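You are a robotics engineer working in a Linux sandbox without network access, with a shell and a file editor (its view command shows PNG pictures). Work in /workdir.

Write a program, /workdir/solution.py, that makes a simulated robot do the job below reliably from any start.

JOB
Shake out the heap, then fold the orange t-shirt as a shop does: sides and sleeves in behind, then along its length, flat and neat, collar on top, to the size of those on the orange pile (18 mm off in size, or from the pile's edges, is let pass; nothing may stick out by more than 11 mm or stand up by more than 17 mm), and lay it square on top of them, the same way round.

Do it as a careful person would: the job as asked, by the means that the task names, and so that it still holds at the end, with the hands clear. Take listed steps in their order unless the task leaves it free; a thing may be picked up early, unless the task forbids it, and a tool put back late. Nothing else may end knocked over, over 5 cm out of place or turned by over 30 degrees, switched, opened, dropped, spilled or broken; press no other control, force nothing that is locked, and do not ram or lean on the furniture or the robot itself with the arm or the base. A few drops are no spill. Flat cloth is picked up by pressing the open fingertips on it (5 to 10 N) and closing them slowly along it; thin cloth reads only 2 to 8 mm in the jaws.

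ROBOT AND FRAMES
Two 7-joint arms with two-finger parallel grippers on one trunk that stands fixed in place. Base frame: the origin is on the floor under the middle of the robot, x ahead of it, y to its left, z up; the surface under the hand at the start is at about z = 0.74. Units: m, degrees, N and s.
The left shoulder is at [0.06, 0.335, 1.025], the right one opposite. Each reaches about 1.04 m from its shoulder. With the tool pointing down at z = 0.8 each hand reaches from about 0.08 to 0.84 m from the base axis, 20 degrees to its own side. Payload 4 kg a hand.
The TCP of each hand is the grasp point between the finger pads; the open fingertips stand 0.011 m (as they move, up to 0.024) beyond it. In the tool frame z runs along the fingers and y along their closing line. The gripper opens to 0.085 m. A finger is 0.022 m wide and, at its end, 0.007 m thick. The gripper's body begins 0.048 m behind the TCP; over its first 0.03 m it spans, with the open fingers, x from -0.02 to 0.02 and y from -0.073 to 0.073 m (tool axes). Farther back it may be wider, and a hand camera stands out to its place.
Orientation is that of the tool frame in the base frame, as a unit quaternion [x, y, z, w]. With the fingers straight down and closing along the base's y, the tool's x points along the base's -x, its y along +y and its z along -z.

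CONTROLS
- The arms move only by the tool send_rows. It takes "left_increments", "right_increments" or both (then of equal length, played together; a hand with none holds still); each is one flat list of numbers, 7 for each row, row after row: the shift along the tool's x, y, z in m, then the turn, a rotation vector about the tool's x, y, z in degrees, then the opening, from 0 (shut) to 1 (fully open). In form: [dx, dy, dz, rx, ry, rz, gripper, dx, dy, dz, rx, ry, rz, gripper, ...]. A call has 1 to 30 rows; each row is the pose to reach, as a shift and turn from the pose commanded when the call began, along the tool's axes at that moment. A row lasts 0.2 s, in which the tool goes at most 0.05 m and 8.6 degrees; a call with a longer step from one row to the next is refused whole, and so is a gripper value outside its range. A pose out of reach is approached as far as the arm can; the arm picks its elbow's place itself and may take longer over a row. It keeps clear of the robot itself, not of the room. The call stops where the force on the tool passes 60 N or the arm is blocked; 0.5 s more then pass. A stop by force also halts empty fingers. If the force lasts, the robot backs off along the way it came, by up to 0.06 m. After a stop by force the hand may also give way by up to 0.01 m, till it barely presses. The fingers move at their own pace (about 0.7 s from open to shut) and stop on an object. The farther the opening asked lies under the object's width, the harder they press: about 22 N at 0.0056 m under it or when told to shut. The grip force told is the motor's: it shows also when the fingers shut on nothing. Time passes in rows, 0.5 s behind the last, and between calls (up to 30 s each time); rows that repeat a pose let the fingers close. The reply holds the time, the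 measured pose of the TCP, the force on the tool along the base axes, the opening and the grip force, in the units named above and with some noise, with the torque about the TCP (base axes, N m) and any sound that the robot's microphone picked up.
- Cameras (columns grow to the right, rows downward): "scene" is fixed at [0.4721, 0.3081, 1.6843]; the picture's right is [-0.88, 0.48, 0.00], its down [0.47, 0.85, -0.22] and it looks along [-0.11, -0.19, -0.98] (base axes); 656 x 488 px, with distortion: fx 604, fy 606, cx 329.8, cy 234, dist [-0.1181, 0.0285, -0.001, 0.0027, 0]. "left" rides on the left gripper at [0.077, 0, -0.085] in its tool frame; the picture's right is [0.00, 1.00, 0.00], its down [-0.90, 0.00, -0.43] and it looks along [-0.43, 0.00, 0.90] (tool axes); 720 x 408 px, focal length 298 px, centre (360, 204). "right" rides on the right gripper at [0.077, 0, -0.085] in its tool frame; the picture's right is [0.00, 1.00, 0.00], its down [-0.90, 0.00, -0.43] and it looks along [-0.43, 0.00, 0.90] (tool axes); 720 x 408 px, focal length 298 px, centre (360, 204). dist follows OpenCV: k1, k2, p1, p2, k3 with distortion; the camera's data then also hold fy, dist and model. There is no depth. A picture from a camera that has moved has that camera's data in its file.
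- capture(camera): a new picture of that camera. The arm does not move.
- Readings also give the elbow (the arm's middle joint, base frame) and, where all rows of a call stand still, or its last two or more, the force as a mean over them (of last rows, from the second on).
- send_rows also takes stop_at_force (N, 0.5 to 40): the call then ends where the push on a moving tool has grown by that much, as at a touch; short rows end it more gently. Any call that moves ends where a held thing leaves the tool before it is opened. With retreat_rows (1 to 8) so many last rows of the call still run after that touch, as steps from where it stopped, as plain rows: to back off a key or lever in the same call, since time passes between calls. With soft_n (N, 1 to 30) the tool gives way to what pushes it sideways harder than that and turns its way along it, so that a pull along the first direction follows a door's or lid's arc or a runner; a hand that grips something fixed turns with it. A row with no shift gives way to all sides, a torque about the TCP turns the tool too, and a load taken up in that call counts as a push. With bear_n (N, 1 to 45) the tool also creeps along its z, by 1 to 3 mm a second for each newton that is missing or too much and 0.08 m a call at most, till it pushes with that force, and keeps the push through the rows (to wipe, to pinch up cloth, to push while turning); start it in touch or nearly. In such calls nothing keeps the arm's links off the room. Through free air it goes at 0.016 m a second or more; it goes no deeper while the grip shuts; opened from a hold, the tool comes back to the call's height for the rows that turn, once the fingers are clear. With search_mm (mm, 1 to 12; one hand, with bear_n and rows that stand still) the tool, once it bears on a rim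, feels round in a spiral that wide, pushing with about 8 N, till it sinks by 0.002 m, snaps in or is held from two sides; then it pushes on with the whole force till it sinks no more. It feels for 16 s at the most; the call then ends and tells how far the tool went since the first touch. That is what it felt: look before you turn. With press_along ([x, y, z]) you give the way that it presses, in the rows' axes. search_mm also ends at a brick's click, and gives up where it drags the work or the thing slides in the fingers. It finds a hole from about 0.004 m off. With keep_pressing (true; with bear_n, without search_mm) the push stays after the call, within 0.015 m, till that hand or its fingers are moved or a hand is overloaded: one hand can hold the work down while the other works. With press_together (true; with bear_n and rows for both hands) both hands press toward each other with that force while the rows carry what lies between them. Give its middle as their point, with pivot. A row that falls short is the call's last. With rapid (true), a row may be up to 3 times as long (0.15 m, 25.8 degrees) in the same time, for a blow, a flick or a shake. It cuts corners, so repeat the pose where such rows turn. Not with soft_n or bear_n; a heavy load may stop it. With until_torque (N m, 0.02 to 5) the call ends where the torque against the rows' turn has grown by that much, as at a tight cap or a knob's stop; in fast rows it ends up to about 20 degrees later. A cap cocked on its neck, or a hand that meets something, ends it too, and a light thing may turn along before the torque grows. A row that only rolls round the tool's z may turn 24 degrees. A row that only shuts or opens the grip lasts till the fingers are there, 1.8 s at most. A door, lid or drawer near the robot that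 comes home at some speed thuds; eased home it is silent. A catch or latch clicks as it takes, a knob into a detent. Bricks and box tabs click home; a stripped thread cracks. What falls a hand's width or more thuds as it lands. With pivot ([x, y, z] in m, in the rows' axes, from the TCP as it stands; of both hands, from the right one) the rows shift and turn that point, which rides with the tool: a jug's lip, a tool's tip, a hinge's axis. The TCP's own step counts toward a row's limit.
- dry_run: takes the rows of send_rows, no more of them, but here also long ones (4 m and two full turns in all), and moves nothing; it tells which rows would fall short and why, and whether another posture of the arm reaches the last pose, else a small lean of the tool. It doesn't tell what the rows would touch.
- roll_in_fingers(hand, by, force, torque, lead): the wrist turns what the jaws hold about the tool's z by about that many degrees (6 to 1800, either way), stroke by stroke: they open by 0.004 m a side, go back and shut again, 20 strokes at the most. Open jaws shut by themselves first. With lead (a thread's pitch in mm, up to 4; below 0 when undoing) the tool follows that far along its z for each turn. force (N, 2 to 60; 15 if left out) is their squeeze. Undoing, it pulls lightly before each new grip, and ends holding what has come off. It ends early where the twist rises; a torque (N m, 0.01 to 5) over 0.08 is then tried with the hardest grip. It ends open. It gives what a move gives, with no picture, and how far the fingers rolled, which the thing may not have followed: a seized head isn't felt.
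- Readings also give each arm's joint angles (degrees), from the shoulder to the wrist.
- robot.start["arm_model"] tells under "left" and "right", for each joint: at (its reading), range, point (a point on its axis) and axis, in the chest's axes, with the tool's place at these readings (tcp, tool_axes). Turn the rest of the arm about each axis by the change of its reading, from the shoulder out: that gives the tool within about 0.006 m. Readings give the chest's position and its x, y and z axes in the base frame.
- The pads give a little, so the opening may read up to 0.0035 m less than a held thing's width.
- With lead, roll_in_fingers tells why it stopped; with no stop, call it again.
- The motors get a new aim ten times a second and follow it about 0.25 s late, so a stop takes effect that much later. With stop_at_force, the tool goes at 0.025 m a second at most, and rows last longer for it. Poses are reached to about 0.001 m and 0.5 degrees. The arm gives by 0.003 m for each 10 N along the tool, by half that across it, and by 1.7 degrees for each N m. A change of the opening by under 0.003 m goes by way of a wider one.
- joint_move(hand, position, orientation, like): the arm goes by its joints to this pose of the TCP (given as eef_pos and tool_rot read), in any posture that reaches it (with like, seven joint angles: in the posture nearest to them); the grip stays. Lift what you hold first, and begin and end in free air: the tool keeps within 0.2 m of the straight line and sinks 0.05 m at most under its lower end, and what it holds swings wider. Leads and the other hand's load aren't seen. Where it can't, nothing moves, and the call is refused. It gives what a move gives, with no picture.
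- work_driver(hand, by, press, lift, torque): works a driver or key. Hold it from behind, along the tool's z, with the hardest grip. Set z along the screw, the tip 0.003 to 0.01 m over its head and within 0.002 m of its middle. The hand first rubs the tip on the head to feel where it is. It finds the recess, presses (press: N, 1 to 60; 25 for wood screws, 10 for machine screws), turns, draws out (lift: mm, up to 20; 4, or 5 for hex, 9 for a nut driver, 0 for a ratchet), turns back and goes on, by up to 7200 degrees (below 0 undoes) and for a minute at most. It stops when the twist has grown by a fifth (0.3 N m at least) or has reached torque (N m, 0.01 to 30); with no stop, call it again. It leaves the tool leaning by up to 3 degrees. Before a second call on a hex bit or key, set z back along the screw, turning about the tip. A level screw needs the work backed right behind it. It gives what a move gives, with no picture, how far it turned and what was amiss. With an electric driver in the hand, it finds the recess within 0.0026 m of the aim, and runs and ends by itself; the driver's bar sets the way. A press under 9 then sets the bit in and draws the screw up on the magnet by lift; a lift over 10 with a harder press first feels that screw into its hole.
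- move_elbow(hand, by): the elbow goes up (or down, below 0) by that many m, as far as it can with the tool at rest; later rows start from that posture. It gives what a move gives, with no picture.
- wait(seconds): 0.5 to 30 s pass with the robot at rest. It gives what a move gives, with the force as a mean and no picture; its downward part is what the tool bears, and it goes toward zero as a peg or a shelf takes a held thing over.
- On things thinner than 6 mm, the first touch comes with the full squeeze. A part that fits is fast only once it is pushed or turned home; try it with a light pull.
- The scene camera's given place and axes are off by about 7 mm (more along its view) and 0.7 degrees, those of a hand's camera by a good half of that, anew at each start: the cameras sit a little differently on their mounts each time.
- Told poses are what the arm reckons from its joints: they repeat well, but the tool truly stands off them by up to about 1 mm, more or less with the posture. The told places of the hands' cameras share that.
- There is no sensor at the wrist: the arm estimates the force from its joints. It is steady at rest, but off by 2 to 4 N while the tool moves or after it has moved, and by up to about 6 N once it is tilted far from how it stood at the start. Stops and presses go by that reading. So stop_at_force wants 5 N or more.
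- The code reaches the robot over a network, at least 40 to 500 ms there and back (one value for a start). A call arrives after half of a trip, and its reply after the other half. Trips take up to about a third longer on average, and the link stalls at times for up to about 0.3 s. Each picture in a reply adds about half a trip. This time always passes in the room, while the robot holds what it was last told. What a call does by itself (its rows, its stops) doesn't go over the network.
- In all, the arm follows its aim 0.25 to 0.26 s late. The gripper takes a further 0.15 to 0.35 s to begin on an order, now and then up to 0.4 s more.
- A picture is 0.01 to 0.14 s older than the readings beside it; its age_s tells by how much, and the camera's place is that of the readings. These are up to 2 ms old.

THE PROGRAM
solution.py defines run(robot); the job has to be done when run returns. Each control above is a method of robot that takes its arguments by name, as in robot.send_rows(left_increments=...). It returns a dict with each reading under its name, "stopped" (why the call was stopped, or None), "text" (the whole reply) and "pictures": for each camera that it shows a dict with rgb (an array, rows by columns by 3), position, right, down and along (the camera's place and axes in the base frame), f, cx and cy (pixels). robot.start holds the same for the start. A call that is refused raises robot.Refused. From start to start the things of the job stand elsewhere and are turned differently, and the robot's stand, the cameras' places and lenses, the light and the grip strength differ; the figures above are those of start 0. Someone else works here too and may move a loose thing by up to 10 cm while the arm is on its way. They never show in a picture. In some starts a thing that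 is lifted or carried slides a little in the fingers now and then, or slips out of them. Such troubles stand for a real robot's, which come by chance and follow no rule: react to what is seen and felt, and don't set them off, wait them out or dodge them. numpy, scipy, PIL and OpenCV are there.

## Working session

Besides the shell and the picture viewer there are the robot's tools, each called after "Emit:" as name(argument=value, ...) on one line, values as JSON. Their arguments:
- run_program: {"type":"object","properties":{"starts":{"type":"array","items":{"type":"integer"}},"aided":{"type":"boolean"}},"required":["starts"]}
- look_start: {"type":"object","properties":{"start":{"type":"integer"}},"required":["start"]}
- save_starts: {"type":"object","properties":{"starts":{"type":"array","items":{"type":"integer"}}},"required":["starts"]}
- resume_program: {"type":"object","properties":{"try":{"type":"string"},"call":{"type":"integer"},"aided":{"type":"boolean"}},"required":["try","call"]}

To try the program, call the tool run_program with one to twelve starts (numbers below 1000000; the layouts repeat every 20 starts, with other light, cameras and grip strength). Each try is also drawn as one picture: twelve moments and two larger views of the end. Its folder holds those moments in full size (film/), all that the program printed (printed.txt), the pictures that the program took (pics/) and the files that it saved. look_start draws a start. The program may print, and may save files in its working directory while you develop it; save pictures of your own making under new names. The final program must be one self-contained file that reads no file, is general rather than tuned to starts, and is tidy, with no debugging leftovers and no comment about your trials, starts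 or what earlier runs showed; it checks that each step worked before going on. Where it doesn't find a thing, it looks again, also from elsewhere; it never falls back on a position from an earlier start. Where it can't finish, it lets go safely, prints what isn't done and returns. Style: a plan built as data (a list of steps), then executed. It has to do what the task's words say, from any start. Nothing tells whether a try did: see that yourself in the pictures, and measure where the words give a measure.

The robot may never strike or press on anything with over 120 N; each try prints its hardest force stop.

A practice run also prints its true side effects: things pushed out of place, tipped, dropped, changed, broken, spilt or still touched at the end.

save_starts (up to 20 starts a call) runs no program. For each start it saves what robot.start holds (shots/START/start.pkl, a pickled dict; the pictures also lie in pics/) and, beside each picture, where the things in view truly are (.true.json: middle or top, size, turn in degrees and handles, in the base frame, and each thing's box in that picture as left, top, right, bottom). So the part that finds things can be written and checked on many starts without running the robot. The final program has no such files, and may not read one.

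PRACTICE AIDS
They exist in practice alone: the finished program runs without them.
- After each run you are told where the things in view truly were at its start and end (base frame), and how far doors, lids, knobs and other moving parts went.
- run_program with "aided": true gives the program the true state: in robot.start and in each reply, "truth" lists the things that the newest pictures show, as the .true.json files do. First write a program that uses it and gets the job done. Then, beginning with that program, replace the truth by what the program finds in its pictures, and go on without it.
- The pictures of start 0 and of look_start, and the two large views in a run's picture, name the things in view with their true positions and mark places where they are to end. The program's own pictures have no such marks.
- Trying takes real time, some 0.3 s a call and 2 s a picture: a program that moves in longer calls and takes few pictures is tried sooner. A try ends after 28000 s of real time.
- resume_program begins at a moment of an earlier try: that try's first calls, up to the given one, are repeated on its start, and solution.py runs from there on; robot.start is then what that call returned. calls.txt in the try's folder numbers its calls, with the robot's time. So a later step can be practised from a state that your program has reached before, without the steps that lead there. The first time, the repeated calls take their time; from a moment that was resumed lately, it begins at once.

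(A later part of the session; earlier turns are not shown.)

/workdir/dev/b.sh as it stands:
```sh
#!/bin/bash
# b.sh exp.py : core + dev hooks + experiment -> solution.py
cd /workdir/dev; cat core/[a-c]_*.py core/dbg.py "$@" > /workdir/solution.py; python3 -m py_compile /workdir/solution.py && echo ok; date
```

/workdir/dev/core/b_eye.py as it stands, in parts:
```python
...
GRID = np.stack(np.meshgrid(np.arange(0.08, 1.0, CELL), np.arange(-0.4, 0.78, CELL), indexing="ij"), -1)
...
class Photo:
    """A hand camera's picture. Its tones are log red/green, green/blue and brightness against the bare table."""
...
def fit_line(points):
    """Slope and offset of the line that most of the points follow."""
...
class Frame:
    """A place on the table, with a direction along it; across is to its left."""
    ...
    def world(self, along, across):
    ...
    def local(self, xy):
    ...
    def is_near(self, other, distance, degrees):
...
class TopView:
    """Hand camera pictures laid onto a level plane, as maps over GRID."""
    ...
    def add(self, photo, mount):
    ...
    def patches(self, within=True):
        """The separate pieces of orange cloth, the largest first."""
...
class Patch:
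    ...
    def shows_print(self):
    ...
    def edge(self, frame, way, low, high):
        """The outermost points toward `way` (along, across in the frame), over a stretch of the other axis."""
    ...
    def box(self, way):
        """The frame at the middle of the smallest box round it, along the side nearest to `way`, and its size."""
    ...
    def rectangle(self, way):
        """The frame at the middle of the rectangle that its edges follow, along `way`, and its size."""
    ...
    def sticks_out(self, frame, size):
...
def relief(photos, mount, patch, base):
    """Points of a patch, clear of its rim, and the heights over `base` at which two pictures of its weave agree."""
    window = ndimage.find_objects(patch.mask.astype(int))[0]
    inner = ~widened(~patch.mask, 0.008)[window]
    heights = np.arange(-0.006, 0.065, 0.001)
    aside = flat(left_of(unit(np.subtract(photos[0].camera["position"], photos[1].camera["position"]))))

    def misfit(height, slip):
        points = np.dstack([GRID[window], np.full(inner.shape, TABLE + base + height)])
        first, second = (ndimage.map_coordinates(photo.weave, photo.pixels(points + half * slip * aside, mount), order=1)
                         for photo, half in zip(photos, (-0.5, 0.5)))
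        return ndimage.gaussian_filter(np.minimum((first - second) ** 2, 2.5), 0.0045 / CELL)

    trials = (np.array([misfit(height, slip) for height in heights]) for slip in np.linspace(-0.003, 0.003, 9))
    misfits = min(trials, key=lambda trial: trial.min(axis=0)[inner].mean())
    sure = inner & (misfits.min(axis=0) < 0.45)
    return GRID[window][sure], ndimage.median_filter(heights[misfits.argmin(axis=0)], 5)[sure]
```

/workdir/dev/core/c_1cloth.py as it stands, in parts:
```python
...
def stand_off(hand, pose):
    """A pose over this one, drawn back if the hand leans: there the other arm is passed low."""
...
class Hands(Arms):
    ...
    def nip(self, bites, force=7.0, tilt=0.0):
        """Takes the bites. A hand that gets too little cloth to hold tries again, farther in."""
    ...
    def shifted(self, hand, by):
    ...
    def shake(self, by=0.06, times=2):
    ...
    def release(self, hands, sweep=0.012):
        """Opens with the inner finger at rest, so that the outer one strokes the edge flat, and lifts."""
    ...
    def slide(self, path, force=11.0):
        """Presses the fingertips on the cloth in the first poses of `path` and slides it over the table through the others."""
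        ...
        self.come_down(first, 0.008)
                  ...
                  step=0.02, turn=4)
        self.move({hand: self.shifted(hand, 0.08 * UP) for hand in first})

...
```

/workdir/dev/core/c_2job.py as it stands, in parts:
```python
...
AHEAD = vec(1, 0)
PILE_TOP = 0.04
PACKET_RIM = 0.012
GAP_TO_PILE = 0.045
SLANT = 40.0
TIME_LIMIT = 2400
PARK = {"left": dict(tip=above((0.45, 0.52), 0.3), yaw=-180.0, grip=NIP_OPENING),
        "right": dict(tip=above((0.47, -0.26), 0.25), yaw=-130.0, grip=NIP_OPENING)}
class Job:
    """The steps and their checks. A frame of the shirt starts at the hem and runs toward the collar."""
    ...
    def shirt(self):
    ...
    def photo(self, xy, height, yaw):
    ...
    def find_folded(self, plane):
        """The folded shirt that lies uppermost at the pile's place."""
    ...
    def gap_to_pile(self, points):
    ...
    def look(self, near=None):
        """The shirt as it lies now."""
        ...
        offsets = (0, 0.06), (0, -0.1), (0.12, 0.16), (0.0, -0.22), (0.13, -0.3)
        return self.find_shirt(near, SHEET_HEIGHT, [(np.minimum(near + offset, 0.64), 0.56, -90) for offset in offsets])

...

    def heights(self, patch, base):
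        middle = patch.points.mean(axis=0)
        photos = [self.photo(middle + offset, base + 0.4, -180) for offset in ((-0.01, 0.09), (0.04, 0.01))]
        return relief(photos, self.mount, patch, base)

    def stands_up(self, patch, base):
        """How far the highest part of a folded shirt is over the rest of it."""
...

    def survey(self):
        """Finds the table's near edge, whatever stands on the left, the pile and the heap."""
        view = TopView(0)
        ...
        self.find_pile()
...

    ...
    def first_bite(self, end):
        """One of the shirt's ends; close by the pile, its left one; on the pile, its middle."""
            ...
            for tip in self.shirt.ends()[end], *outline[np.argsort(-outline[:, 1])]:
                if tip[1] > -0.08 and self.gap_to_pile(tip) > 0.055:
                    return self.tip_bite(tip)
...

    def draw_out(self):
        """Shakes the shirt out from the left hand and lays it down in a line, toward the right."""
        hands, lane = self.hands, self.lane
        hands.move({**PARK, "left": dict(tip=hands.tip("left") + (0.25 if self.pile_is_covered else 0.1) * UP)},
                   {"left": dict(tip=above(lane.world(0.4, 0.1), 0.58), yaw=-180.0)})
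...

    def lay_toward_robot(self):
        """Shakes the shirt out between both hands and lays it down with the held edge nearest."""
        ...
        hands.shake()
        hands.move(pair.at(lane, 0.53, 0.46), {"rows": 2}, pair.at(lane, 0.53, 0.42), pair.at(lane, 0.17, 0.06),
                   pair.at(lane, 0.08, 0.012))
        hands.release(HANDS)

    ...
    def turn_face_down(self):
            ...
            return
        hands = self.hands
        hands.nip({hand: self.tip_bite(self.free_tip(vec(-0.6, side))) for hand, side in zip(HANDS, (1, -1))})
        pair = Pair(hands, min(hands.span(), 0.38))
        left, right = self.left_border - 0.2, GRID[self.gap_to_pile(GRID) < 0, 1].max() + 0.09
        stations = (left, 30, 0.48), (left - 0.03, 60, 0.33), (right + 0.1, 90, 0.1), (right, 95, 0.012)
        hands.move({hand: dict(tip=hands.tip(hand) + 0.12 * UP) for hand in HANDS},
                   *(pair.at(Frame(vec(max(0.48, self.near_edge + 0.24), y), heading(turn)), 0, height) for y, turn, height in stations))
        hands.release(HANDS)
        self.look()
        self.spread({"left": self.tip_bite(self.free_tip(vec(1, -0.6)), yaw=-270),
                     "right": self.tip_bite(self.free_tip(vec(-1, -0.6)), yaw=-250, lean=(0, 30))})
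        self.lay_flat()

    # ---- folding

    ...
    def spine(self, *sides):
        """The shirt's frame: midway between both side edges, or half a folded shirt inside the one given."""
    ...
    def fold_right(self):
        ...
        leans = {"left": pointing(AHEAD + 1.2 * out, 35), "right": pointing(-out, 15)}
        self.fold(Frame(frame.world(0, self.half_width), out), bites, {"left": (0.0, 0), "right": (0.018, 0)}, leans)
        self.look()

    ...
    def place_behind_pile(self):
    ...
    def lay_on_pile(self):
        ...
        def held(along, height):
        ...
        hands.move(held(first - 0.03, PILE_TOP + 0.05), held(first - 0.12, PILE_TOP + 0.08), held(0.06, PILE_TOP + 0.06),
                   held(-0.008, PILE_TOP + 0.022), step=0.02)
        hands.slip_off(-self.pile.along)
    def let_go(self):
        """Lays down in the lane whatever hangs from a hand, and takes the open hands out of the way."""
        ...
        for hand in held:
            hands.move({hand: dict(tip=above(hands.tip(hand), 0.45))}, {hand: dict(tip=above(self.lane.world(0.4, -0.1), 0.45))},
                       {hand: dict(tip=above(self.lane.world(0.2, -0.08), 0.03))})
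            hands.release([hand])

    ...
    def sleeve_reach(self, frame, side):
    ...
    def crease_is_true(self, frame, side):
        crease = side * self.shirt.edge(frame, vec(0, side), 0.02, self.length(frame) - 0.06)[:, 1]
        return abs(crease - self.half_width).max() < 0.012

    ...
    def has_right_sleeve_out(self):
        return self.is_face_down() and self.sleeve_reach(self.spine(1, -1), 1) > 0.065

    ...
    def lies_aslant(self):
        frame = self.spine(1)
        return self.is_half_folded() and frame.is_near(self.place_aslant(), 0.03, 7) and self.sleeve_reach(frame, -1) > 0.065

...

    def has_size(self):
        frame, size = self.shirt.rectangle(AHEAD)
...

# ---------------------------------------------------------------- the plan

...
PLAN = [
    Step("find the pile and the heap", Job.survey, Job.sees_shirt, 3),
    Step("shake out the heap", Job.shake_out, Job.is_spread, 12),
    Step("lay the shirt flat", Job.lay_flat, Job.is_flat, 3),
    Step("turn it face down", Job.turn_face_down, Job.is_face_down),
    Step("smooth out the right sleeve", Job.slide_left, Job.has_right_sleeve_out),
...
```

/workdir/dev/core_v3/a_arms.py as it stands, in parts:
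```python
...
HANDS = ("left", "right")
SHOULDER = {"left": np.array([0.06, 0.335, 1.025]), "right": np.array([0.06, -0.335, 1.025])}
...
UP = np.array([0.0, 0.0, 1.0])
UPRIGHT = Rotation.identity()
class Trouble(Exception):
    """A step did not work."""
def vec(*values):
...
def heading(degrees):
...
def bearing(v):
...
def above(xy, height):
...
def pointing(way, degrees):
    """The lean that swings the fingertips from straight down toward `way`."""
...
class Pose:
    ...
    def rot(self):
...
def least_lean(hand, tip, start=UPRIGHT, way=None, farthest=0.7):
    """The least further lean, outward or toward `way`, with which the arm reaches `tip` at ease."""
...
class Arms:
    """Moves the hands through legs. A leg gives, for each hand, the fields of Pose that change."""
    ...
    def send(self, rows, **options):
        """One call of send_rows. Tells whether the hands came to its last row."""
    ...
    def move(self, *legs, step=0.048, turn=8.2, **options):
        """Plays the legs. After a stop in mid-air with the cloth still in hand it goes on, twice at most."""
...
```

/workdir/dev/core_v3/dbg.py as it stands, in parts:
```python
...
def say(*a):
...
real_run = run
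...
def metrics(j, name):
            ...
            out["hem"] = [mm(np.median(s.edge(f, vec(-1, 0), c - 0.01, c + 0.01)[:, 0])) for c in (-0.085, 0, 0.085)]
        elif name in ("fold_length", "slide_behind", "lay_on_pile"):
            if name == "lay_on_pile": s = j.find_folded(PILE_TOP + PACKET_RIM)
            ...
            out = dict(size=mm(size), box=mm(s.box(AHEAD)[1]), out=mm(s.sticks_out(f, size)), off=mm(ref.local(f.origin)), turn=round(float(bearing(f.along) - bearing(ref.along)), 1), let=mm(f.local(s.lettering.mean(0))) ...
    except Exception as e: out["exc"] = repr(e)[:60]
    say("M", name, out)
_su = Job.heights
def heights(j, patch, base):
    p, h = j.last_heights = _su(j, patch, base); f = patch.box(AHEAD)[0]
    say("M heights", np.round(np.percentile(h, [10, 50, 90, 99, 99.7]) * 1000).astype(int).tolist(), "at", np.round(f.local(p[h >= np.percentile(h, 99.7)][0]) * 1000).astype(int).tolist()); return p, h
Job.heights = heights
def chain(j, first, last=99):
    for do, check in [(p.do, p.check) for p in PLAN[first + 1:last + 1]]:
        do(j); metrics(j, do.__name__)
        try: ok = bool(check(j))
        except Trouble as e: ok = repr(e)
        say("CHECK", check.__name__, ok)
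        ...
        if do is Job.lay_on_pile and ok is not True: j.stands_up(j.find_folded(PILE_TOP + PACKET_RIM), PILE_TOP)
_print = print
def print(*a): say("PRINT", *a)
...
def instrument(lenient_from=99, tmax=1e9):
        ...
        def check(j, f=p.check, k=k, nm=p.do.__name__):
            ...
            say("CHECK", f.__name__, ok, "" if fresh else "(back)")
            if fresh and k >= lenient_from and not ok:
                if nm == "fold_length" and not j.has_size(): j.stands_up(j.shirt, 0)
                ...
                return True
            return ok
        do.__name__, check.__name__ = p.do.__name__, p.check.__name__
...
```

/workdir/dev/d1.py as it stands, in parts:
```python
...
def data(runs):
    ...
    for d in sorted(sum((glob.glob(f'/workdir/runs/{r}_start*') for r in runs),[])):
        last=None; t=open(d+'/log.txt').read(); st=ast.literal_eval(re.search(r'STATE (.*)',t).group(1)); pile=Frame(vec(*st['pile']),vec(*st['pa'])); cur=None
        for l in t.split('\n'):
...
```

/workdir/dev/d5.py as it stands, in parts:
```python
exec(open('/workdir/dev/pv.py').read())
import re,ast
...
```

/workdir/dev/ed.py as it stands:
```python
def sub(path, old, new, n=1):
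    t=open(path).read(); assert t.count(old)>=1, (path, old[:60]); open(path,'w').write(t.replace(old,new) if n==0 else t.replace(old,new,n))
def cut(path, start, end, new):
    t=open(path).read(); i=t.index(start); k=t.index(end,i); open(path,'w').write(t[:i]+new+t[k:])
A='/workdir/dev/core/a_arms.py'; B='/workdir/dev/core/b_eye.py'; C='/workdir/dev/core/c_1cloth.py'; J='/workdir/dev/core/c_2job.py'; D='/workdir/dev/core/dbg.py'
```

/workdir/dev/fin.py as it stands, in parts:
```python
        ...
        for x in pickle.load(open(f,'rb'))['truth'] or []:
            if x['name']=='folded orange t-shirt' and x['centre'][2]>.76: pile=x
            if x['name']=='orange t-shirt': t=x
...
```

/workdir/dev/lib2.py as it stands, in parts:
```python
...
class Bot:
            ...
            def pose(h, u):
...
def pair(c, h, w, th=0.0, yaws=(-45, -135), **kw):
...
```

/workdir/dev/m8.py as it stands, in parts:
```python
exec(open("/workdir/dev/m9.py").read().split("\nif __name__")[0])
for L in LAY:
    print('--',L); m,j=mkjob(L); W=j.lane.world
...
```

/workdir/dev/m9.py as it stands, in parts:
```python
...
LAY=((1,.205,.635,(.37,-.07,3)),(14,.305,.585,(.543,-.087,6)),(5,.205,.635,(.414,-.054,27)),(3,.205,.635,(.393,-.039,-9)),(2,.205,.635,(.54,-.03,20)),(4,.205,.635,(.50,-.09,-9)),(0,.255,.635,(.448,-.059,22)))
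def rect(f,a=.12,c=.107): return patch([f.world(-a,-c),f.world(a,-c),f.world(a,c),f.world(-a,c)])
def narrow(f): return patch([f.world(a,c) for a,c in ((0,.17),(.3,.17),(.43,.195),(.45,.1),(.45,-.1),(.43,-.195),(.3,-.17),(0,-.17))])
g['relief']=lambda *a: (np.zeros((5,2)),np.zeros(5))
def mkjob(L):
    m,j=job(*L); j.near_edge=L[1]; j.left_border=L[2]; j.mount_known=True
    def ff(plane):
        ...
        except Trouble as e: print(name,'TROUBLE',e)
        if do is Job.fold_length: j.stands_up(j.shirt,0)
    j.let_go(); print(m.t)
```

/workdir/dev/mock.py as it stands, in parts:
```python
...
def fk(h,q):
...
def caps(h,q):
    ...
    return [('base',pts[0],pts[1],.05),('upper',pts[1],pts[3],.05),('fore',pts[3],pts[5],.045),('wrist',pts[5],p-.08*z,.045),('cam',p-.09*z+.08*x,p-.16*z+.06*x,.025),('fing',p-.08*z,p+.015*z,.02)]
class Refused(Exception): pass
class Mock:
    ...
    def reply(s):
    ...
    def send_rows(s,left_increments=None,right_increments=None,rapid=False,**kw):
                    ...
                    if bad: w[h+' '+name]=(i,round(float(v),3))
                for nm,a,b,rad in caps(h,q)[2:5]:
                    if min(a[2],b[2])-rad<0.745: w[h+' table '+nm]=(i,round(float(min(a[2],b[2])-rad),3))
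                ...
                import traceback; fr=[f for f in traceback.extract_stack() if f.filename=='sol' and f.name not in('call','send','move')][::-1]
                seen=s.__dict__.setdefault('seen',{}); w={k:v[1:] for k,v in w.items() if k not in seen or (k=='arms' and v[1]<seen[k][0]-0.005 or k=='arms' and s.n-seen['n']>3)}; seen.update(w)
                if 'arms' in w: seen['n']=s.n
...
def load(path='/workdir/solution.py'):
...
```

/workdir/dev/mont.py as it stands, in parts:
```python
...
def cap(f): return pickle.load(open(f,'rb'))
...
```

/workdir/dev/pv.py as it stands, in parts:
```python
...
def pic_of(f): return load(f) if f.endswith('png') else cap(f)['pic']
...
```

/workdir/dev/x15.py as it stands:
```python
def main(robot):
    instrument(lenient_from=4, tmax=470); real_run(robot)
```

```bash
cd /workdir/dev && python3 - <<'E'
from ed import *
sub('mock.py',"class Refused(","""def shelf_gap(h,q,near):
    p,R,pts,_=fk(h,q); z=R[:,2]; x=R[:,0]; y=R[:,1]; C_=caps(h,q)[2:]+[('mod',p-.165*z+.075*x-.035*y,p-.165*z+.075*x+.035*y,.022)]
    u=np.linspace(0,1,9)[:,None]; best=(9,'')
    for nm,a,b,r in C_:
        P=a+u*(b-a); d=np.hypot(np.maximum(near+.482-P[:,0],0),np.maximum(np.maximum(1.385-P[:,2],P[:,2]-1.46),0)).min()-r; best=min(best,(round(float(d),3),nm))
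    return best
class Refused(""")
sub('mock.py',"                for nm,a,b,rad in caps(h,q)[2:5]:","""                sg=shelf_gap(h,q,getattr(s,'near',.205))
                if sg[0]<getattr(s,'shelf_margin',0.04) and sg[0]<w.get('shelf',(0,1))[1]: w['shelf']=(i,sg[0],sg[1],h[0],tuple(fk(h,q)[0].round(2).tolist()))
                for nm,a,b,rad in caps(h,q)[2:5]:""")
sub('mock.py',"if k not in seen or (k=='arms'","if k not in seen or k=='shelf' or (k=='arms'")
sub('m9.py',"m,j=job(*L); j.near_edge","m,j=job(*L); m.near=L[1]; j.near_edge")
E
python3 -c "
from mock import *
print(shelf_gap('left',[-28.3,33.8,-29.5,39.2,21.1,77.0,22.4],.205),shelf_gap('left',[-27.8,34.2,-29.2,36.0,21.3,82.7,23.4],.205),shelf_gap('right',[35.0,37.6,3.1,39.5,-3.7,55.3,-2.5],.205))"
sh b.sh x15.py; python3 m9.py 0 | grep shelf | cut -c1-150;  python3 m9.py 1 | grep shelf | cut -c1-150; sed -i 's/^for L in LAY:/for L in LAY[:2]:/' m8.py;  python3 m8.py | grep "shelf\|--" | cut -c1-130
```

```text
(-0.022, 'mod') (-0.022, 'mod') (-0.013, 'mod')
ok
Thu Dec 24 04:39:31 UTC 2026
call 22 lay_toward_robot/spread/turn_face_down {'shelf': (0.038, 'mod', 'l', (0.59, 0.42, 1.18))}
call 26 lay_toward_robot/spread/turn_face_down {'shelf': (-0.022, 'mod', 'l', (0.72, 0.55, 1.22))}
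call 54 photo/look/slide_aslant {'shelf': (0.017, 'fore', 'l', (0.72, 0.28, 1.06))}
call 60 photo/look/fold_left {'shelf': (0.019, 'mod', 'l', (0.69, 0.23, 1.18))}
call 61 photo/look/fold_left {'shelf': (0.035, 'mod', 'l', (0.68, 0.17, 1.22))}
call 62 come_down/slide/slide {'shelf': (0.038, 'mod', 'l', (0.7, 0.06, 1.2))}
call 26 lay_toward_robot/spread/turn_face_down {'shelf': (-0.002, 'mod', 'l', (0.82, 0.52, 1.22))}
-- (1, 0.205, 0.635, (0.37, -0.07, 3))
call 8 draw_out {'shelf': (-0.002, 'cam', 'l', (0.64, 0.52, 1.25))}
call 15 draw_out {'shelf': (-0.002, 'cam', 'l', (0.64, 0.52, 1.25))}
call 20 draw_out {'shelf': (0.028, 'cam', 'l', (0.6, 0.45, 1.26))}
call 22 draw_out {'shelf': (-0.002, 'cam', 'l', (0.64, 0.52, 1.25))}
call 31 lay_toward_robot {'shelf': (-0.022, 'mod', 'l', (0.72, 0.6, 1.22))}
call 40 lay_toward_robot {'shelf': (-0.022, 'mod', 'l', (0.72, 0.61, 1.22))}
call 49 lay_toward_robot {'shelf': (-0.022, 'cam', 'l', (0.72, 0.58, 1.22))}
call 58 lay_toward_robot {'shelf': (-0.022, 'cam', 'l', (0.72, 0.58, 1.22))}
call 67 lay_toward_robot {'shelf': (-0.022, 'mod', 'l', (0.72, 0.61, 1.22))}
call 76 lay_toward_robot {'shelf': (-0.025, 'cam', 'l', (0.72, 0.53, 1.22))}
-- (14, 0.305, 0.585, (0.543, -0.087, 6))
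call 8 draw_out {'shelf': (0.02, 'cam', 'l', (0.73, 0.5, 1.25))}
call 15 draw_out {'shelf': (0.02, 'cam', 'l', (0.73, 0.5, 1.25))}
call 22 draw_out {'shelf': (0.02, 'cam', 'l', (0.73, 0.5, 1.25))}
call 31 lay_toward_robot {'shelf': (0.004, 'mod', 'l', (0.82, 0.56, 1.22))}
call 40 lay_toward_robot {'shelf': (-0.001, 'mod', 'l', (0.82, 0.56, 1.22))}
call 49 lay_toward_robot {'shelf': (0.005, 'mod', 'l', (0.82, 0.56, 1.22))}
call 58 lay_toward_robot {'shelf': (0.004, 'mod', 'l', (0.82, 0.56, 1.22))}
call 67 lay_toward_robot {'shelf': (0.004, 'mod', 'l', (0.82, 0.56, 1.22))}
call 76 lay_toward_robot {'shelf': (0.0, 'mod', 'l', (0.82, 0.51, 1.22))}
```

```bash
cd /workdir/dev && python3 - <<'E'
from ed import *
sub(J,"np.minimum(near + offset, 0.64)","np.minimum(near + offset, 0.6)")
sub(J,"PARK = {","REACHING = pointing(AHEAD, 52)  # keeps the wrist back from under a shelf when a hand is both high and far out\nPARK = {")
cut(J,"        hands, lane = self.hands, self.lane\n        hands.move({**PARK,","    def lay_toward_robot",'''        hands = self.hands

        def at(along, across, height, lean):
            tip = above(self.lane.world(along, across), height)
            return {"left": dict(tip=tip, yaw=-180.0, lean=least_lean("left", tip, lean))}

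        hands.move({**PARK, "left": dict(tip=hands.tip("left") + (0.25 if self.pile_is_covered else 0.1) * UP)},
                   at(0.38, 0.1, 0.58, REACHING))
        self.pile_is_covered = False
        hands.shake(0.07)
        hands.move(at(0.44, 0.19, 0.49, REACHING), at(0.15, -0.2, 0.03, UPRIGHT))
        hands.release(["left"])

''')
sub(J,"hands.move(pair.at(lane, 0.53, 0.46), {\"rows\": 2}, pair.at(lane, 0.53, 0.42), pair.at(lane, 0.17, 0.06),\n                   pair.at(lane, 0.08, 0.012))",
"hands.move(pair.at(lane, 0.53, 0.46, REACHING), {\"rows\": 2}, pair.at(lane, 0.53, 0.42, REACHING),\n                   pair.at(lane, 0.17, 0.06), pair.at(lane, 0.08, 0.012))")
# slide: lift, then draw back
sub(C,"        self.move({hand: self.shifted(hand, 0.08 * UP) for hand in first})","        self.move({hand: self.shifted(hand, 0.025 * UP) for hand in first},\n                  {hand: vars(stand_off(hand, replace(self.pose[hand], tip=self.tip(hand) + 0.025 * UP))) for hand in first})")
E
sh b.sh x15.py; python3 m9.py 0 | cut -c1-150;  python3 m9.py 1 | cut -c1-150;  python3 m8.py | cut -c1-130
```

```text
ok
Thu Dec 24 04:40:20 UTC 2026
-- (1, 0.205, 0.635, (0.37, -0.07, 3)) tr 0.289 aslant [0.87  0.402] 40 straight [0.78 0.19]
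call 7 lay_flat {'left j2': (-4.243,)}
call 22 lay_toward_robot/spread/turn_face_down {'shelf': (0.038, 'mod', 'l', (0.59, 0.42, 1.18))}
call 26 lay_toward_robot/spread/turn_face_down {'shelf': (0.019, 'cam', 'l', (0.65, 0.55, 1.23))}
call 54 photo/look/slide_aslant {'shelf': (0.035, 'fore', 'l', (0.7, 0.27, 1.07))}
call 60 photo/look/fold_left {'shelf': (0.029, 'fore', 'l', (0.71, 0.29, 1.07))}
call 68 come_down/pinch/nip {'arms': (0.037, 'wrist', 'wrist')}
call 87 slip_off/lay_on_pile {'arms': (0.042, 'wrist', 'cam'), 'left j3': (-71.286,)}
call 88 photo/is_on_pile {'left j5': (-160.842,)}
286.1999999999998
-- (14, 0.305, 0.585, (0.543, -0.087, 6)) tr 0.269 aslant [0.87  0.402] 34 straight [0.835 0.178]
call 8 lay_flat {'left j2': (-19.659,)}
call 11 photo/look/lay_flat {'right wall': (-0.395,)}
call 26 lay_toward_robot/spread/turn_face_down {'shelf': (0.021, 'cam', 'l', (0.78, 0.53, 1.22))}
call 56 come_down/pinch/nip {'arms': (0.028, 'upper', 'fore')}
281.99999999999994
-- (1, 0.205, 0.635, (0.37, -0.07, 3))
call 6 draw_out {'left j2': (-2.753,)}
call 31 lay_toward_robot {'shelf': (0.016, 'cam', 'l', (0.65, 0.6, 1.23))}
call 40 lay_toward_robot {'shelf': (0.016, 'cam', 'l', (0.69, 0.61, 1.22))}
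call 49 lay_toward_robot {'shelf': (0.015, 'cam', 'l', (0.69, 0.59, 1.22))}
call 58 lay_toward_robot {'shelf': (0.015, 'cam', 'l', (0.69, 0.59, 1.22))}
call 67 lay_toward_robot {'shelf': (0.016, 'cam', 'l', (0.69, 0.61, 1.22))}
call 76 lay_toward_robot {'shelf': (0.015, 'cam', 'l', (0.65, 0.54, 1.23))}
t 243.60000000000008
-- (14, 0.305, 0.585, (0.543, -0.087, 6))
call 31 lay_toward_robot {'shelf': (0.019, 'cam', 'l', (0.78, 0.56, 1.23))}
call 40 lay_toward_robot {'shelf': (0.022, 'cam', 'l', (0.78, 0.56, 1.23))}
call 49 lay_toward_robot {'shelf': (0.019, 'cam', 'l', (0.78, 0.56, 1.23))}
call 58 lay_toward_robot {'shelf': (0.019, 'cam', 'l', (0.78, 0.56, 1.23))}
call 67 lay_toward_robot {'shelf': (0.019, 'cam', 'l', (0.78, 0.56, 1.23))}
call 76 lay_toward_robot {'shelf': (0.019, 'cam', 'l', (0.78, 0.51, 1.22))}
t 243.70000000000005
```

```bash
cd /workdir/dev && python3 sq.py 052 40,42,45,46,47,53 'slide_aslant|left$|straight' -c 9 -f -H 230 -l 3 -b 0.25,0.98,0.0,0.66
```

```text
(no output)
```

View /workdir/tmp/a.jpg

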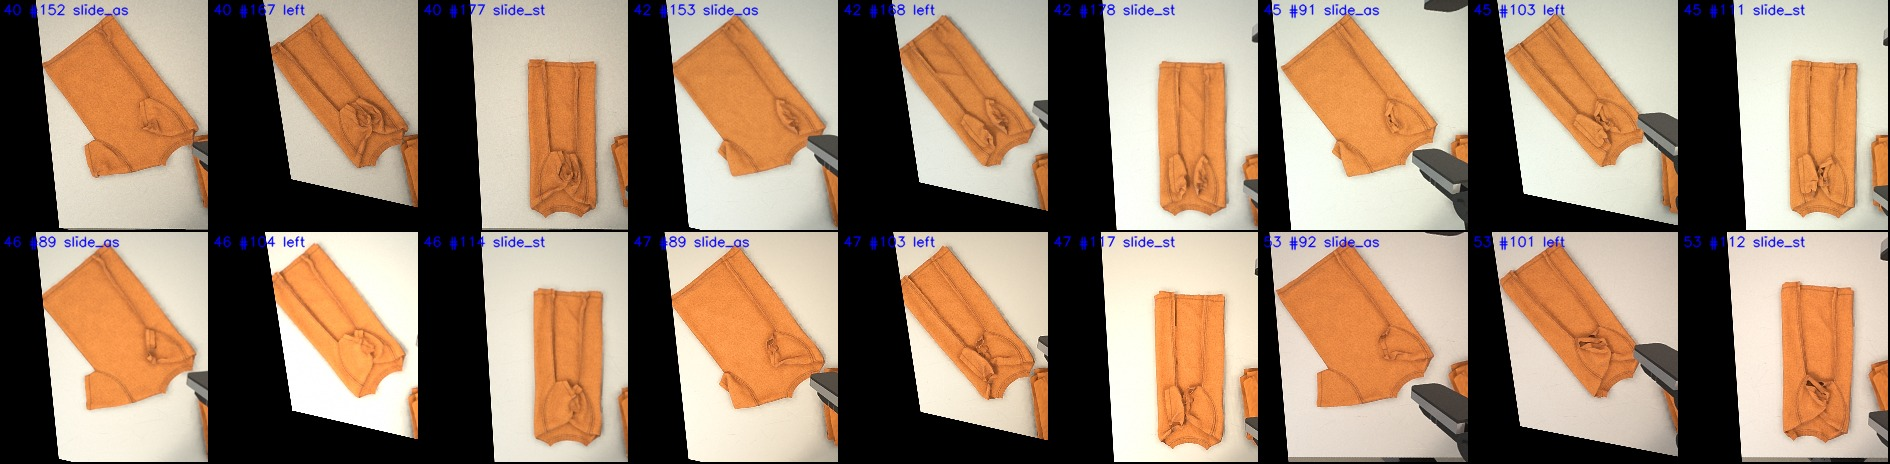

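```bash
cd /workdir/dev && python3 sq.py 052 40,43,44,46,47,48,53,55 'straight' -c 4 -f -H 200 -l 1 -b 0.70,0.83,0.07,0.37 && cp ../tmp/a.jpg ../tmp/b.jpg && python3 - <<'E'
import pickle,glob,re,numpy as np
for d in sorted(glob.glob('/workdir/runs/052_start*')):
    t=open(d+'/log.txt').read(); 
    def tr(step):
        i=t.rindex('STEP '+step); n=re.search(r'cap (\d+) ',t[i:]).group(1); return next(x for x in pickle.load(open(glob.glob(f'{d}/cap_{int(n):03d}*')[0],'rb'))['truth'] if x['name']=='orange t-shirt')
    m=re.findall(r"M fold_left \{'o': \[(\d+), (\d+)\], 'b': ([-\d.]+)",t)[-1]; o=np.array(m[:2],float)/1000; a=np.radians(float(m[2])); al=-np.array([np.cos(a),np.sin(a)]); R=np.array([al,[-al[1],al[0]]])
    f=lambda x:sorted(np.round((np.array(x['own_corners'])[:2,:2]-o)@R.T*1000).astype(int).tolist(),key=lambda p:p[1])
    print(d[-2:],'before',f(tr('slide_aslant')),'after',f(tr('fold_left')))
E
```

```text
40 before [[-2, -165], [11, 43]] after [[-1, -65], [11, 43]]
42 before [[0, -164], [14, 44]] after [[1, -54], [12, 40]]
43 before [[-5, -162], [7, 55]] after [[-5, -59], [6, 55]]
44 before [[0, -175], [5, 46]] after [[1, -56], [3, 42]]
45 before [[-1, -162], [10, 51]] after [[5, -52], [9, 47]]
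46 before [[-3, -169], [12, 51]] after [[-2, -53], [10, 50]]
47 before [[-2, -161], [12, 60]] after [[-1, -58], [11, 57]]
48 before [[-5, -163], [12, 54]] after [[0, -58], [10, 54]]
49 before [[7, -180], [6, 41]] after [[8, -55], [4, 38]]
52 before [[0, -166], [5, 48]] after [[-1, -53], [3, 45]]
53 before [[-8, -155], [15, 64]] after [[-7, -63], [14, 63]]
55 before [[-3, -174], [15, 47]] after [[-4, -57], [14, 47]]
```

View /workdir/tmp/b.jpg

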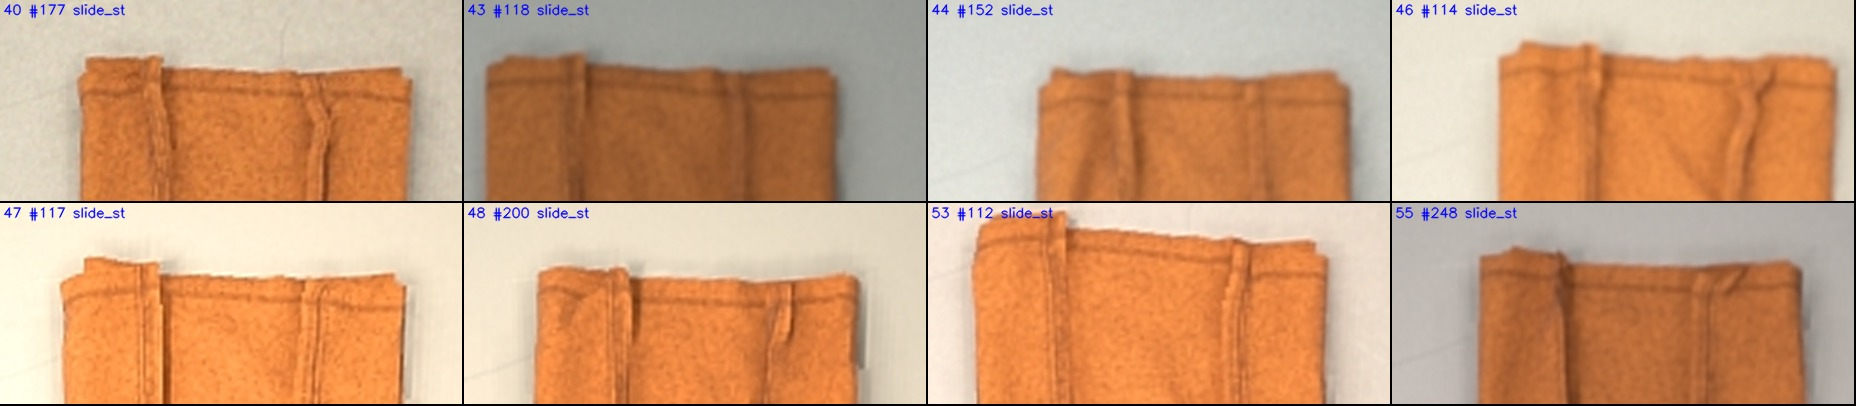

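```bash
cd /workdir/dev && cat > d6.py <<'E'
exec(open('/workdir/dev/pv.py').read())
import re,ast,pickle
rows=[]
for d in sorted(glob.glob('/workdir/runs/052_start*')):
    t=open(d+'/log.txt').read(); st=ast.literal_eval(re.findall(r'STATE (.*)',t)[-1]); mount=vec(*st['mount']); pile=Frame(vec(*st['pile']),vec(*st['pa']))
    seg=t[t.rindex('STEP lay_on_pile'):]; seg=seg[:seg.index('pinch')]; fs=[glob.glob(f'{d}/cap_{int(n):03d}*')[0] for n in re.findall(r'cap (\d+) ',seg)]
    v=TopView(0.036)
    for f in fs: v.add(Photo(pic_of(f)),mount)
    T=max((x for f in fs for x in cap(f)['truth'] if x['name']=='folded orange t-shirt'),key=lambda x:x['centre'][2]); tf=Frame(vec(*T['centre'][:2]),heading(T['yaw']+90))
    p=min(v.patches(GRID[...,1]<.25),key=lambda p:np.linalg.norm(p.points.mean(0)-tf.origin)); r=[]
    for f,s in p.box(tf.along),p.rectangle(tf.along): r+=[*(tf.local(f.origin)*1000),bearing(f.along)-bearing(tf.along),*(s*1000)]
    e=[np.degrees(fit_line(p.edge(tf,vec(end,0),-.08,.08)[:,::-1])[0])*-1 for end in(-1,1)]+[np.degrees(fit_line(p.edge(tf,vec(0,s),-.09,.09))[0]) for s in(-1,1)]
    rows.append(r+e); print(d[-2:],len(fs),np.round(r+e,1).tolist())
print(np.round(np.mean(rows,0),1).tolist(),np.round(np.std(rows,0),1).tolist())
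E
python3 d6.py
```

```text
40 1 [0.6, -0.8, -0.5, 232.5, 209.5, -0.2, -1.2, -1.1, 225.5, 204.9, -2.6, -3.7, -1.9, 1.7]
42 1 [-0.2, 0.3, -1.1, 230.3, 208.3, -0.7, -0.1, -1.5, 223.5, 203.5, -2.9, -3.7, -2.1, 1.3]
43 1 [-2.5, 1.7, -0.5, 230.8, 208.8, -3.1, 1.7, -1.1, 224.2, 203.7, -2.1, -3.1, -1.9, 1.5]
44 1 [0.0, -1.2, -0.5, 230.1, 209.4, -0.3, -0.9, -1.5, 223.1, 205.7, -2.5, -3.3, -2.2, 0.6]
45 1 [-1.0, -1.0, -0.0, 232.0, 208.0, -2.3, -0.9, -0.8, 226.3, 205.7, -1.7, -2.9, -1.4, 1.0]
46 1 [0.8, 0.4, -0.3, 232.3, 209.0, 0.2, 0.9, -1.6, 224.0, 204.7, -2.9, -3.8, -2.5, 1.1]
47 1 [-0.3, -1.0, -0.1, 233.5, 209.8, -0.7, -0.5, -1.7, 225.1, 205.5, -2.8, -3.5, -2.6, 1.3]
48 1 [-0.4, 2.6, -0.6, 232.0, 208.9, -1.0, 2.8, -1.4, 223.9, 203.8, -2.3, -3.9, -2.1, 1.2]
49 2 [2.3, -2.6, -0.7, 231.6, 207.8, 1.6, -2.4, -1.7, 224.3, 203.2, -2.8, -4.0, -2.8, 1.0]
52 1 [0.9, 0.9, -0.4, 232.8, 207.7, 0.1, 0.7, -0.8, 225.9, 204.2, -2.4, -3.9, -1.3, 1.4]
53 1 [0.2, 1.0, -0.9, 232.4, 209.6, -0.4, 0.9, -1.5, 225.2, 205.2, -3.0, -4.0, -2.4, 1.4]
55 1 [-0.2, -0.8, -1.5, 232.5, 210.8, -0.7, -1.4, -1.7, 225.5, 204.9, -3.2, -4.0, -2.5, 1.1]
[0.0, -0.1, -0.6, 231.9, 209.0, -0.6, -0.0, -1.4, 224.7, 204.6, -2.6, -3.6, -2.1, 1.2] [1.1, 1.4, 0.4, 1.0, 0.9, 1.1, 1.4, 0.3, 1.0, 0.8, 0.4, 0.4, 0.4, 0.3]
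```

```bash
cd /workdir/dev && python3 - <<'E'
import pickle,glob,numpy as np,re
for d in sorted(glob.glob('/workdir/runs/052_start*')):
    prev=None; t=open(d+'/log.txt').read(); out=[]
    for f in sorted(glob.glob(d+'/cap*')):
        c=pickle.load(open(f,'rb')); v=[x for x in c['truth'] or [] if x['name']=='folded orange t-shirt' and x['centre'][2]>.76]
        if not v: continue
        p=np.array(v[0]['centre'][:2]); n=int(f.split('cap_')[1][:3])
        if prev is not None and np.linalg.norm(p-prev)>0.0025: out.append((re.findall(r'STEP (\w+)',t[:t.index(f' cap {n} ')])[-1],np.round((p-prev)*1000).astype(int).tolist()))
        prev=p
    print(d[-2:],out)
E
grep STATE /workdir/runs/052_start46/log.txt | head -1; python3 sq.py 052 46,42,49,48 'draw_out|lay_toward|lay_flat|turn' -c 8 -H 170 -b 0.18,0.86,-0.05,0.68
```

```text
40 []
42 []
43 []
44 [('lay_on_pile', [-3, 1])]
45 [('lay_on_pile', [-3, 0])]
46 [('shake_out', [5, -14])]
47 []
48 []
49 []
52 []
53 [('lay_on_pile', [-3, 0])]
55 []
STATE {'tr': 0.289, 'lane': [0.21, 0.334], 'lw': 0.604, 'pile': [0.369, -0.068], 'pa': [1.0, -0.0], 'ps': [0.232, 0.214], 'mount': [0.0, 0.0, 0.0, 0.0, 0.0, 0.0]}
```

View /workdir/tmp/a.jpg

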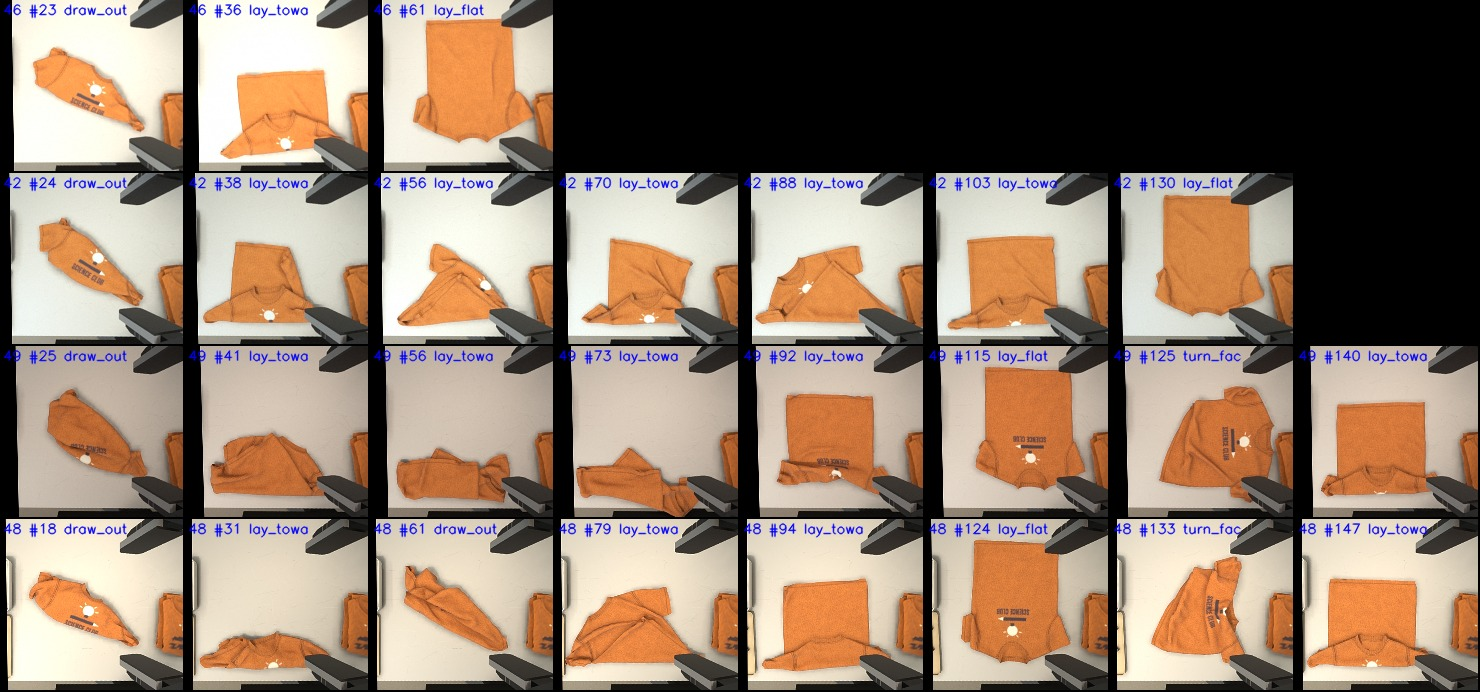

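```bash
cd /workdir/dev && python3 - <<'E'
from ed import *
# lay: hands close in before they open beside the pile
cut(J,'        hands.move(pair.at(lane, 0.53, 0.46, REACHING)','        hands.release(HANDS)','''        legs = pair.at(lane, 0.53, 0.45, REACHING), {"rows": 2}, pair.at(lane, 0.53, 0.42, REACHING), pair.at(lane, 0.17, 0.06)
        pair.span = min(pair.span, self.lane_width - 0.11)
        hands.move(*legs, pair.at(lane, 0.08, 0.012))
''')
sub(J,'''dict(tip=hands.tip("left") + (0.25 if self.pile_is_covered else 0.1) * UP)},
                   at(0.38, 0.1, 0.58, REACHING))''','''dict(tip=hands.tip("left") + 0.22 * UP)}, at(0.38, 0.1, 0.58, REACHING))''')
sub(J,"if tip[1] > -0.08 and self.gap_to_pile(tip) > 0.055:","if tip[1] > -0.08 and self.gap_to_pile(tip) > 0.055 and np.linalg.norm(tip - SHOULDER[\"left\"][:2]) < 0.82:")
sub(J,'''out), bites, {"left": (0.0, 0), "right": (0.018, 0)}, leans)
        self.look(frame.world(0.3, 0))''','''out), bites, {"left": (0.0, 0.005), "right": (0.018, 0)}, leans)
        self.look(frame.world(0.3, 0))''')
sub(J,"held(-0.008, PILE_TOP + 0.022)","held(-0.014, PILE_TOP + 0.022)")
sub(J,'''            hands.move({hand: dict(tip=above(hands.tip(hand), 0.45))}, {hand: dict(tip=above(self.lane.world(0.4, -0.1), 0.45))},
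                       {hand: dict(tip=above(self.lane.world(0.2, -0.08), 0.03))})
''','''            tip = hands.tip(hand)
            path = (above(tip, 0.3 if tip[0] > self.near_edge + 0.3 else 0.52), above(self.lane.world(0.3, -0.08), 0.52),
                    above(self.lane.world(0.4, -0.08), 0.35), above(self.lane.world(0.2, -0.08), 0.03))
            hands.move(*({hand: dict(tip=tip)} for tip in path))
''')
cut(J,"    def heights(self, patch, base):","    def survey(",'''    def heights(self, patch, base):
        middle = patch.points.mean(axis=0)
        photos = [self.photo(middle + offset, base + 0.4, -180) for offset in ((-0.01, 0.09), (0.04, 0.01))]
        return relief(photos, self.mount, patch, base)

''')
sub(J,"return abs(crease - self.half_width).max() < 0.012","return self.half_width - 0.02 < crease.min() and crease.max() < self.half_width + 0.013")
sub(J,"self.spine(1, -1), 1) > 0.065","self.spine(1, -1), 1) > 0.035")
sub(J,"self.sleeve_reach(frame, -1) > 0.065","self.sleeve_reach(frame, -1) > 0.035")
cut(J,"    def has_size(self):","# ---------------------------------------------------------------- the plan",'''    def is_packet(self, patch, most_out):
        """Whether it lies chest up, has the size of the shirts on the pile, and nothing sticks out."""
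        frame, size = patch.rectangle(AHEAD)
        return patch.shows_print() and abs(size - self.pile_size - ROUNDING).max() < 0.016 and patch.sticks_out(frame, size) < most_out

    def is_level(self, patch, base, most_up):
        """Whether it is as thick as a folded shirt, and nothing stands up from it."""
        usual, highest = np.percentile(self.heights(patch, base), (50, 99.7))
        return usual > 0.012 and highest - usual < most_up

    def is_neat(self):
        return self.is_packet(self.shirt, 0.015) and self.is_level(self.shirt, 0.0, 0.022)

    def is_behind_pile(self):
        return self.is_packet(self.shirt, 0.015) and self.shirt.rectangle(AHEAD)[0].is_near(self.place_behind_pile(), 0.025, 7)

    def is_on_pile(self):
        if not self.pile_is_covered:
            return False
        patch = self.find_folded(PILE_TOP + PACKET_RIM)
        square = patch.sticks_out(self.pile, self.pile_size + ROUNDING) < 0.018
        return square and self.is_packet(patch, 0.011) and self.is_level(patch, PILE_TOP, 0.017)


''')
sub(J,"GAP_TO_PILE =","ROUNDING = 0.006  # what the pile's rounded edges take off the size that is seen\nGAP_TO_PILE =")
sub(B,'"""Points of a patch, clear of its rim, and the heights over `base` at which two pictures of its weave agree."""','"""The heights over `base`, all over a patch but its rim, at which two pictures of its weave agree."""')
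sub(B,"    return GRID[window][sure], ndimage.median_filter(heights[misfits.argmin(axis=0)], 5)[sure]","    if sure.sum() < 500:\n        raise Trouble(\"the cloth's height cannot be made out\")\n    return ndimage.median_filter(heights[misfits.argmin(axis=0)], 5)[sure]")
# dbg
cut(D,"_su = Job.heights","_print = print",'''_su = Job.heights
def heights(j, patch, base):
    h = _su(j, patch, base); say("M heights", np.round(np.percentile(h, [10, 50, 90, 99, 99.7]) * 1000).astype(int).tolist(), "sure", round(len(h) / len(patch.points), 2)); return h
Job.heights = heights
_ip = Job.is_packet
def is_packet(j, s, most):
    f, size = s.rectangle(AHEAD); mm = lambda v: np.round(np.asarray(v) * 1000).astype(int).tolist()
    say("M packet", mm(size), "out", mm(s.sticks_out(f, size)), "pile", mm(j.pile_size), "off", mm(j.pile.local(f.origin)), round(float(bearing(f.along) - bearing(j.pile.along)), 1), "over", mm(s.sticks_out(j.pile, j.pile_size + ROUNDING)), "let", len(s.lettering)); return _ip(j, s, most)
Job.is_packet = is_packet
''')
cut(D,'        elif name in ("fold_length", "slide_behind", "lay_on_pile"):','    except Exception as e: out','')
sub(D,'    say("M", name, out)','    if out: say("M", name, out)')
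cut(D,"            if fresh and k >= lenient_from and not ok:","            return ok","            if fresh and k >= lenient_from: return True\n")
t=open('m9.py').read()
t=t.replace("g['relief']=lambda *a: (np.zeros((5,2)),np.zeros(5))","g['relief']=lambda *a: np.full(5,.02)").replace("        if do is Job.fold_length: j.stands_up(j.shirt,0)\n","")
open('m9.py','w').write(t)
open('x17.py','w').write('''PILES = [(.448,-.059),(.396,-.075),(.383,-.07),(.393,-.039),(.399,-.079),(.434,-.054),(.366,-.069),(.433,-.058),(.435,-.053),(.399,-.084),(.421,-.026),(.429,-.049),(.414,-.054),(.463,-.072),(.543,-.087),(.394,-.072),(.437,-.046),(.418,-.062),(.402,-.089),(.436,-.069)]
FAULTS = {1: ("fold_right/fold/turn_over", "left", 0, .5), 10: ("fold_left/fold/turn_over", "right", 0, .6), 11: ("fold_length/fold/turn_over", "left", 0, .6),
          16: ("do/lay_on_pile", "right", 0, .2), 17: ("do/lay_on_pile", "left", 0, .8), 19: ("do/lay_flat", "right", 2, .3), 6: ("shake_out/draw_out", "left", 0, 1.0),
          2: ("spread/lay_toward_robot", "left", 2, .3), 14: "is_on_pile", 7: "is_on_pile", 18: "is_behind_pile", 13: "is_strip"}
def main(robot):
    top = max((t for t in robot.start["truth"] if t["name"] == "folded orange t-shirt"), key=lambda t: t["centre"][2])
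    fault = FAULTS.get(int(np.argmin(np.linalg.norm(np.array(PILES) - top["centre"][:2], axis=1)))); say("FAULT", fault)
    if isinstance(fault, str):
        k = [p.check.__name__ for p in PLAN].index(fault); real, seen = PLAN[k].check, []
        def check(j):
            ok = real(j)
            if ok and not seen: seen.append(j.hands.reply["t"])
            return ok and j.shakes > getattr(check, "n", 0) if seen and hasattr(check, "n") else (setattr(check, "n", j.shakes) or False) if seen else ok
        check.__name__ = fault; PLAN[k].check = check
        so = PLAN[1].do
        def shake_out(j): j.shakes += 1; so(j)
        Job.shakes = 0; PLAN[1].do = shake_out
    elif fault:
        where, hand, skip, part = fault; send = Arms.send; count = [0]
        def faulty(a, rows, **o):
            names = "/".join(f.name for f in traceback.extract_stack()[:-1] if f.name != "move")
            if not names.endswith(where): return send(a, rows, **o)
            count[0] += 1
            if count[0] != skip + 1: return send(a, rows, **o)
            send(a, rows[:max(1, int(len(rows) * part))], **o); p = a.pose[hand]; back = p.tip - 0.035 * p.rot.apply(UP); say("PRINT injected slip", hand)
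            send(a, a.rows([{"rows": 5, hand: dict(grip=0.5)}, {"rows": 3, hand: dict(tip=back, lean=p.lean)}, {"rows": 6, hand: dict(grip=0.0)}], 0.04, 8))
            a.reply = dict(a.reply, stopped="slip"); return False
        Arms.send = faulty
    instrument(tmax=850); real_run(robot)
''')
E
sh b.sh x15.py; python3 m9.py 0 | cut -c1-150; cat > m12.py <<'E'
exec(open("/workdir/dev/m9.py").read().split("\nif __name__")[0])
for L in LAY[:3]:
    print('--',L)
    for hand,tip,other in (('left',(.8,.25,.1),(.8,.12,.1)),('right',(.8,.12,.1),(.8,.25,.1)),('right',(.6,-.13,.12),(.6,.02,.12)),('left',(L[1]-.08,.45,.3),(L[1]-.08,.12,.3)),('right',(L[1]-.08,.12,.3),(L[1]-.08,.45,.3)),('right',(.7,.1,.45),(.7,.55,.45))):
        m,j=mkjob(L); m.quiet=True; h=j.hands; o='left' if hand=='right' else 'right'; h.move(PARK)
        le=lambda k,t: least_lean(k,above(t,t[2]),pointing(vec(0,-1 if k=='left' else 1),15))
        h.move({hand:dict(tip=above(tip,tip[2]),lean=le(hand,tip),grip=0.,yaw=-180.),o:dict(tip=above(other,other[2]),lean=le(o,other),yaw=-180.)}); m.quiet=False
        try: j.let_go(); j.photo(j.pile.origin+(0,.06),.44,-180)
        except Trouble as e: print(hand,tip,e)
    m,j=mkjob(L); P=j.place_behind_pile(); j.sighting=rect(P)
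    try: b=j.first_bite(0); print(b.edge); j.hands.nip({'left':b}); j.draw_out()
    except Trouble as e: print(e)
    j.pile_is_covered=True; j.sighting=None; j.hands.nip({'left':j.first_bite(0)}); j.draw_out()
E
python3 m12.py | cut -c1-150
```

```text
ok
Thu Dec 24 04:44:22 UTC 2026
-- (1, 0.205, 0.635, (0.37, -0.07, 3)) tr 0.289 aslant [0.87  0.402] 40 straight [0.78 0.19]
call 7 lay_flat {'left j2': (-4.243,)}
call 22 lay_toward_robot/spread/turn_face_down {'shelf': (0.038, 'mod', 'l', (0.59, 0.42, 1.18))}
call 26 lay_toward_robot/spread/turn_face_down {'shelf': (0.024, 'cam', 'l', (0.65, 0.55, 1.23))}
call 54 photo/look/slide_aslant {'shelf': (0.035, 'fore', 'l', (0.7, 0.27, 1.07))}
call 60 photo/look/fold_left {'shelf': (0.029, 'fore', 'l', (0.71, 0.29, 1.07))}
call 68 come_down/pinch/nip {'arms': (0.037, 'wrist', 'wrist')}
call 85 slip_off/lay_on_pile {'arms': (0.04, 'wrist', 'cam'), 'left j3': (-71.573,)}
call 86 photo/is_on_pile {'left j5': (-161.196,)}
281.79999999999984
-- (1, 0.205, 0.635, (0.37, -0.07, 3))
call 7 let_go {'shelf': (-0.006, 'fore', 'l', (0.79, 0.25, 1.06))}Traceback (most recent call last):
  File "/workdir/dev/m12.py", line 8, in <module>
    try: j.let_go(); j.photo(j.pile.origin+(0,.06),.44,-180)
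         ~~~~~~~~^^
  File "sol", line 1059, in let_go
  File "sol", line 568, in release
KeyError: 'left'
```

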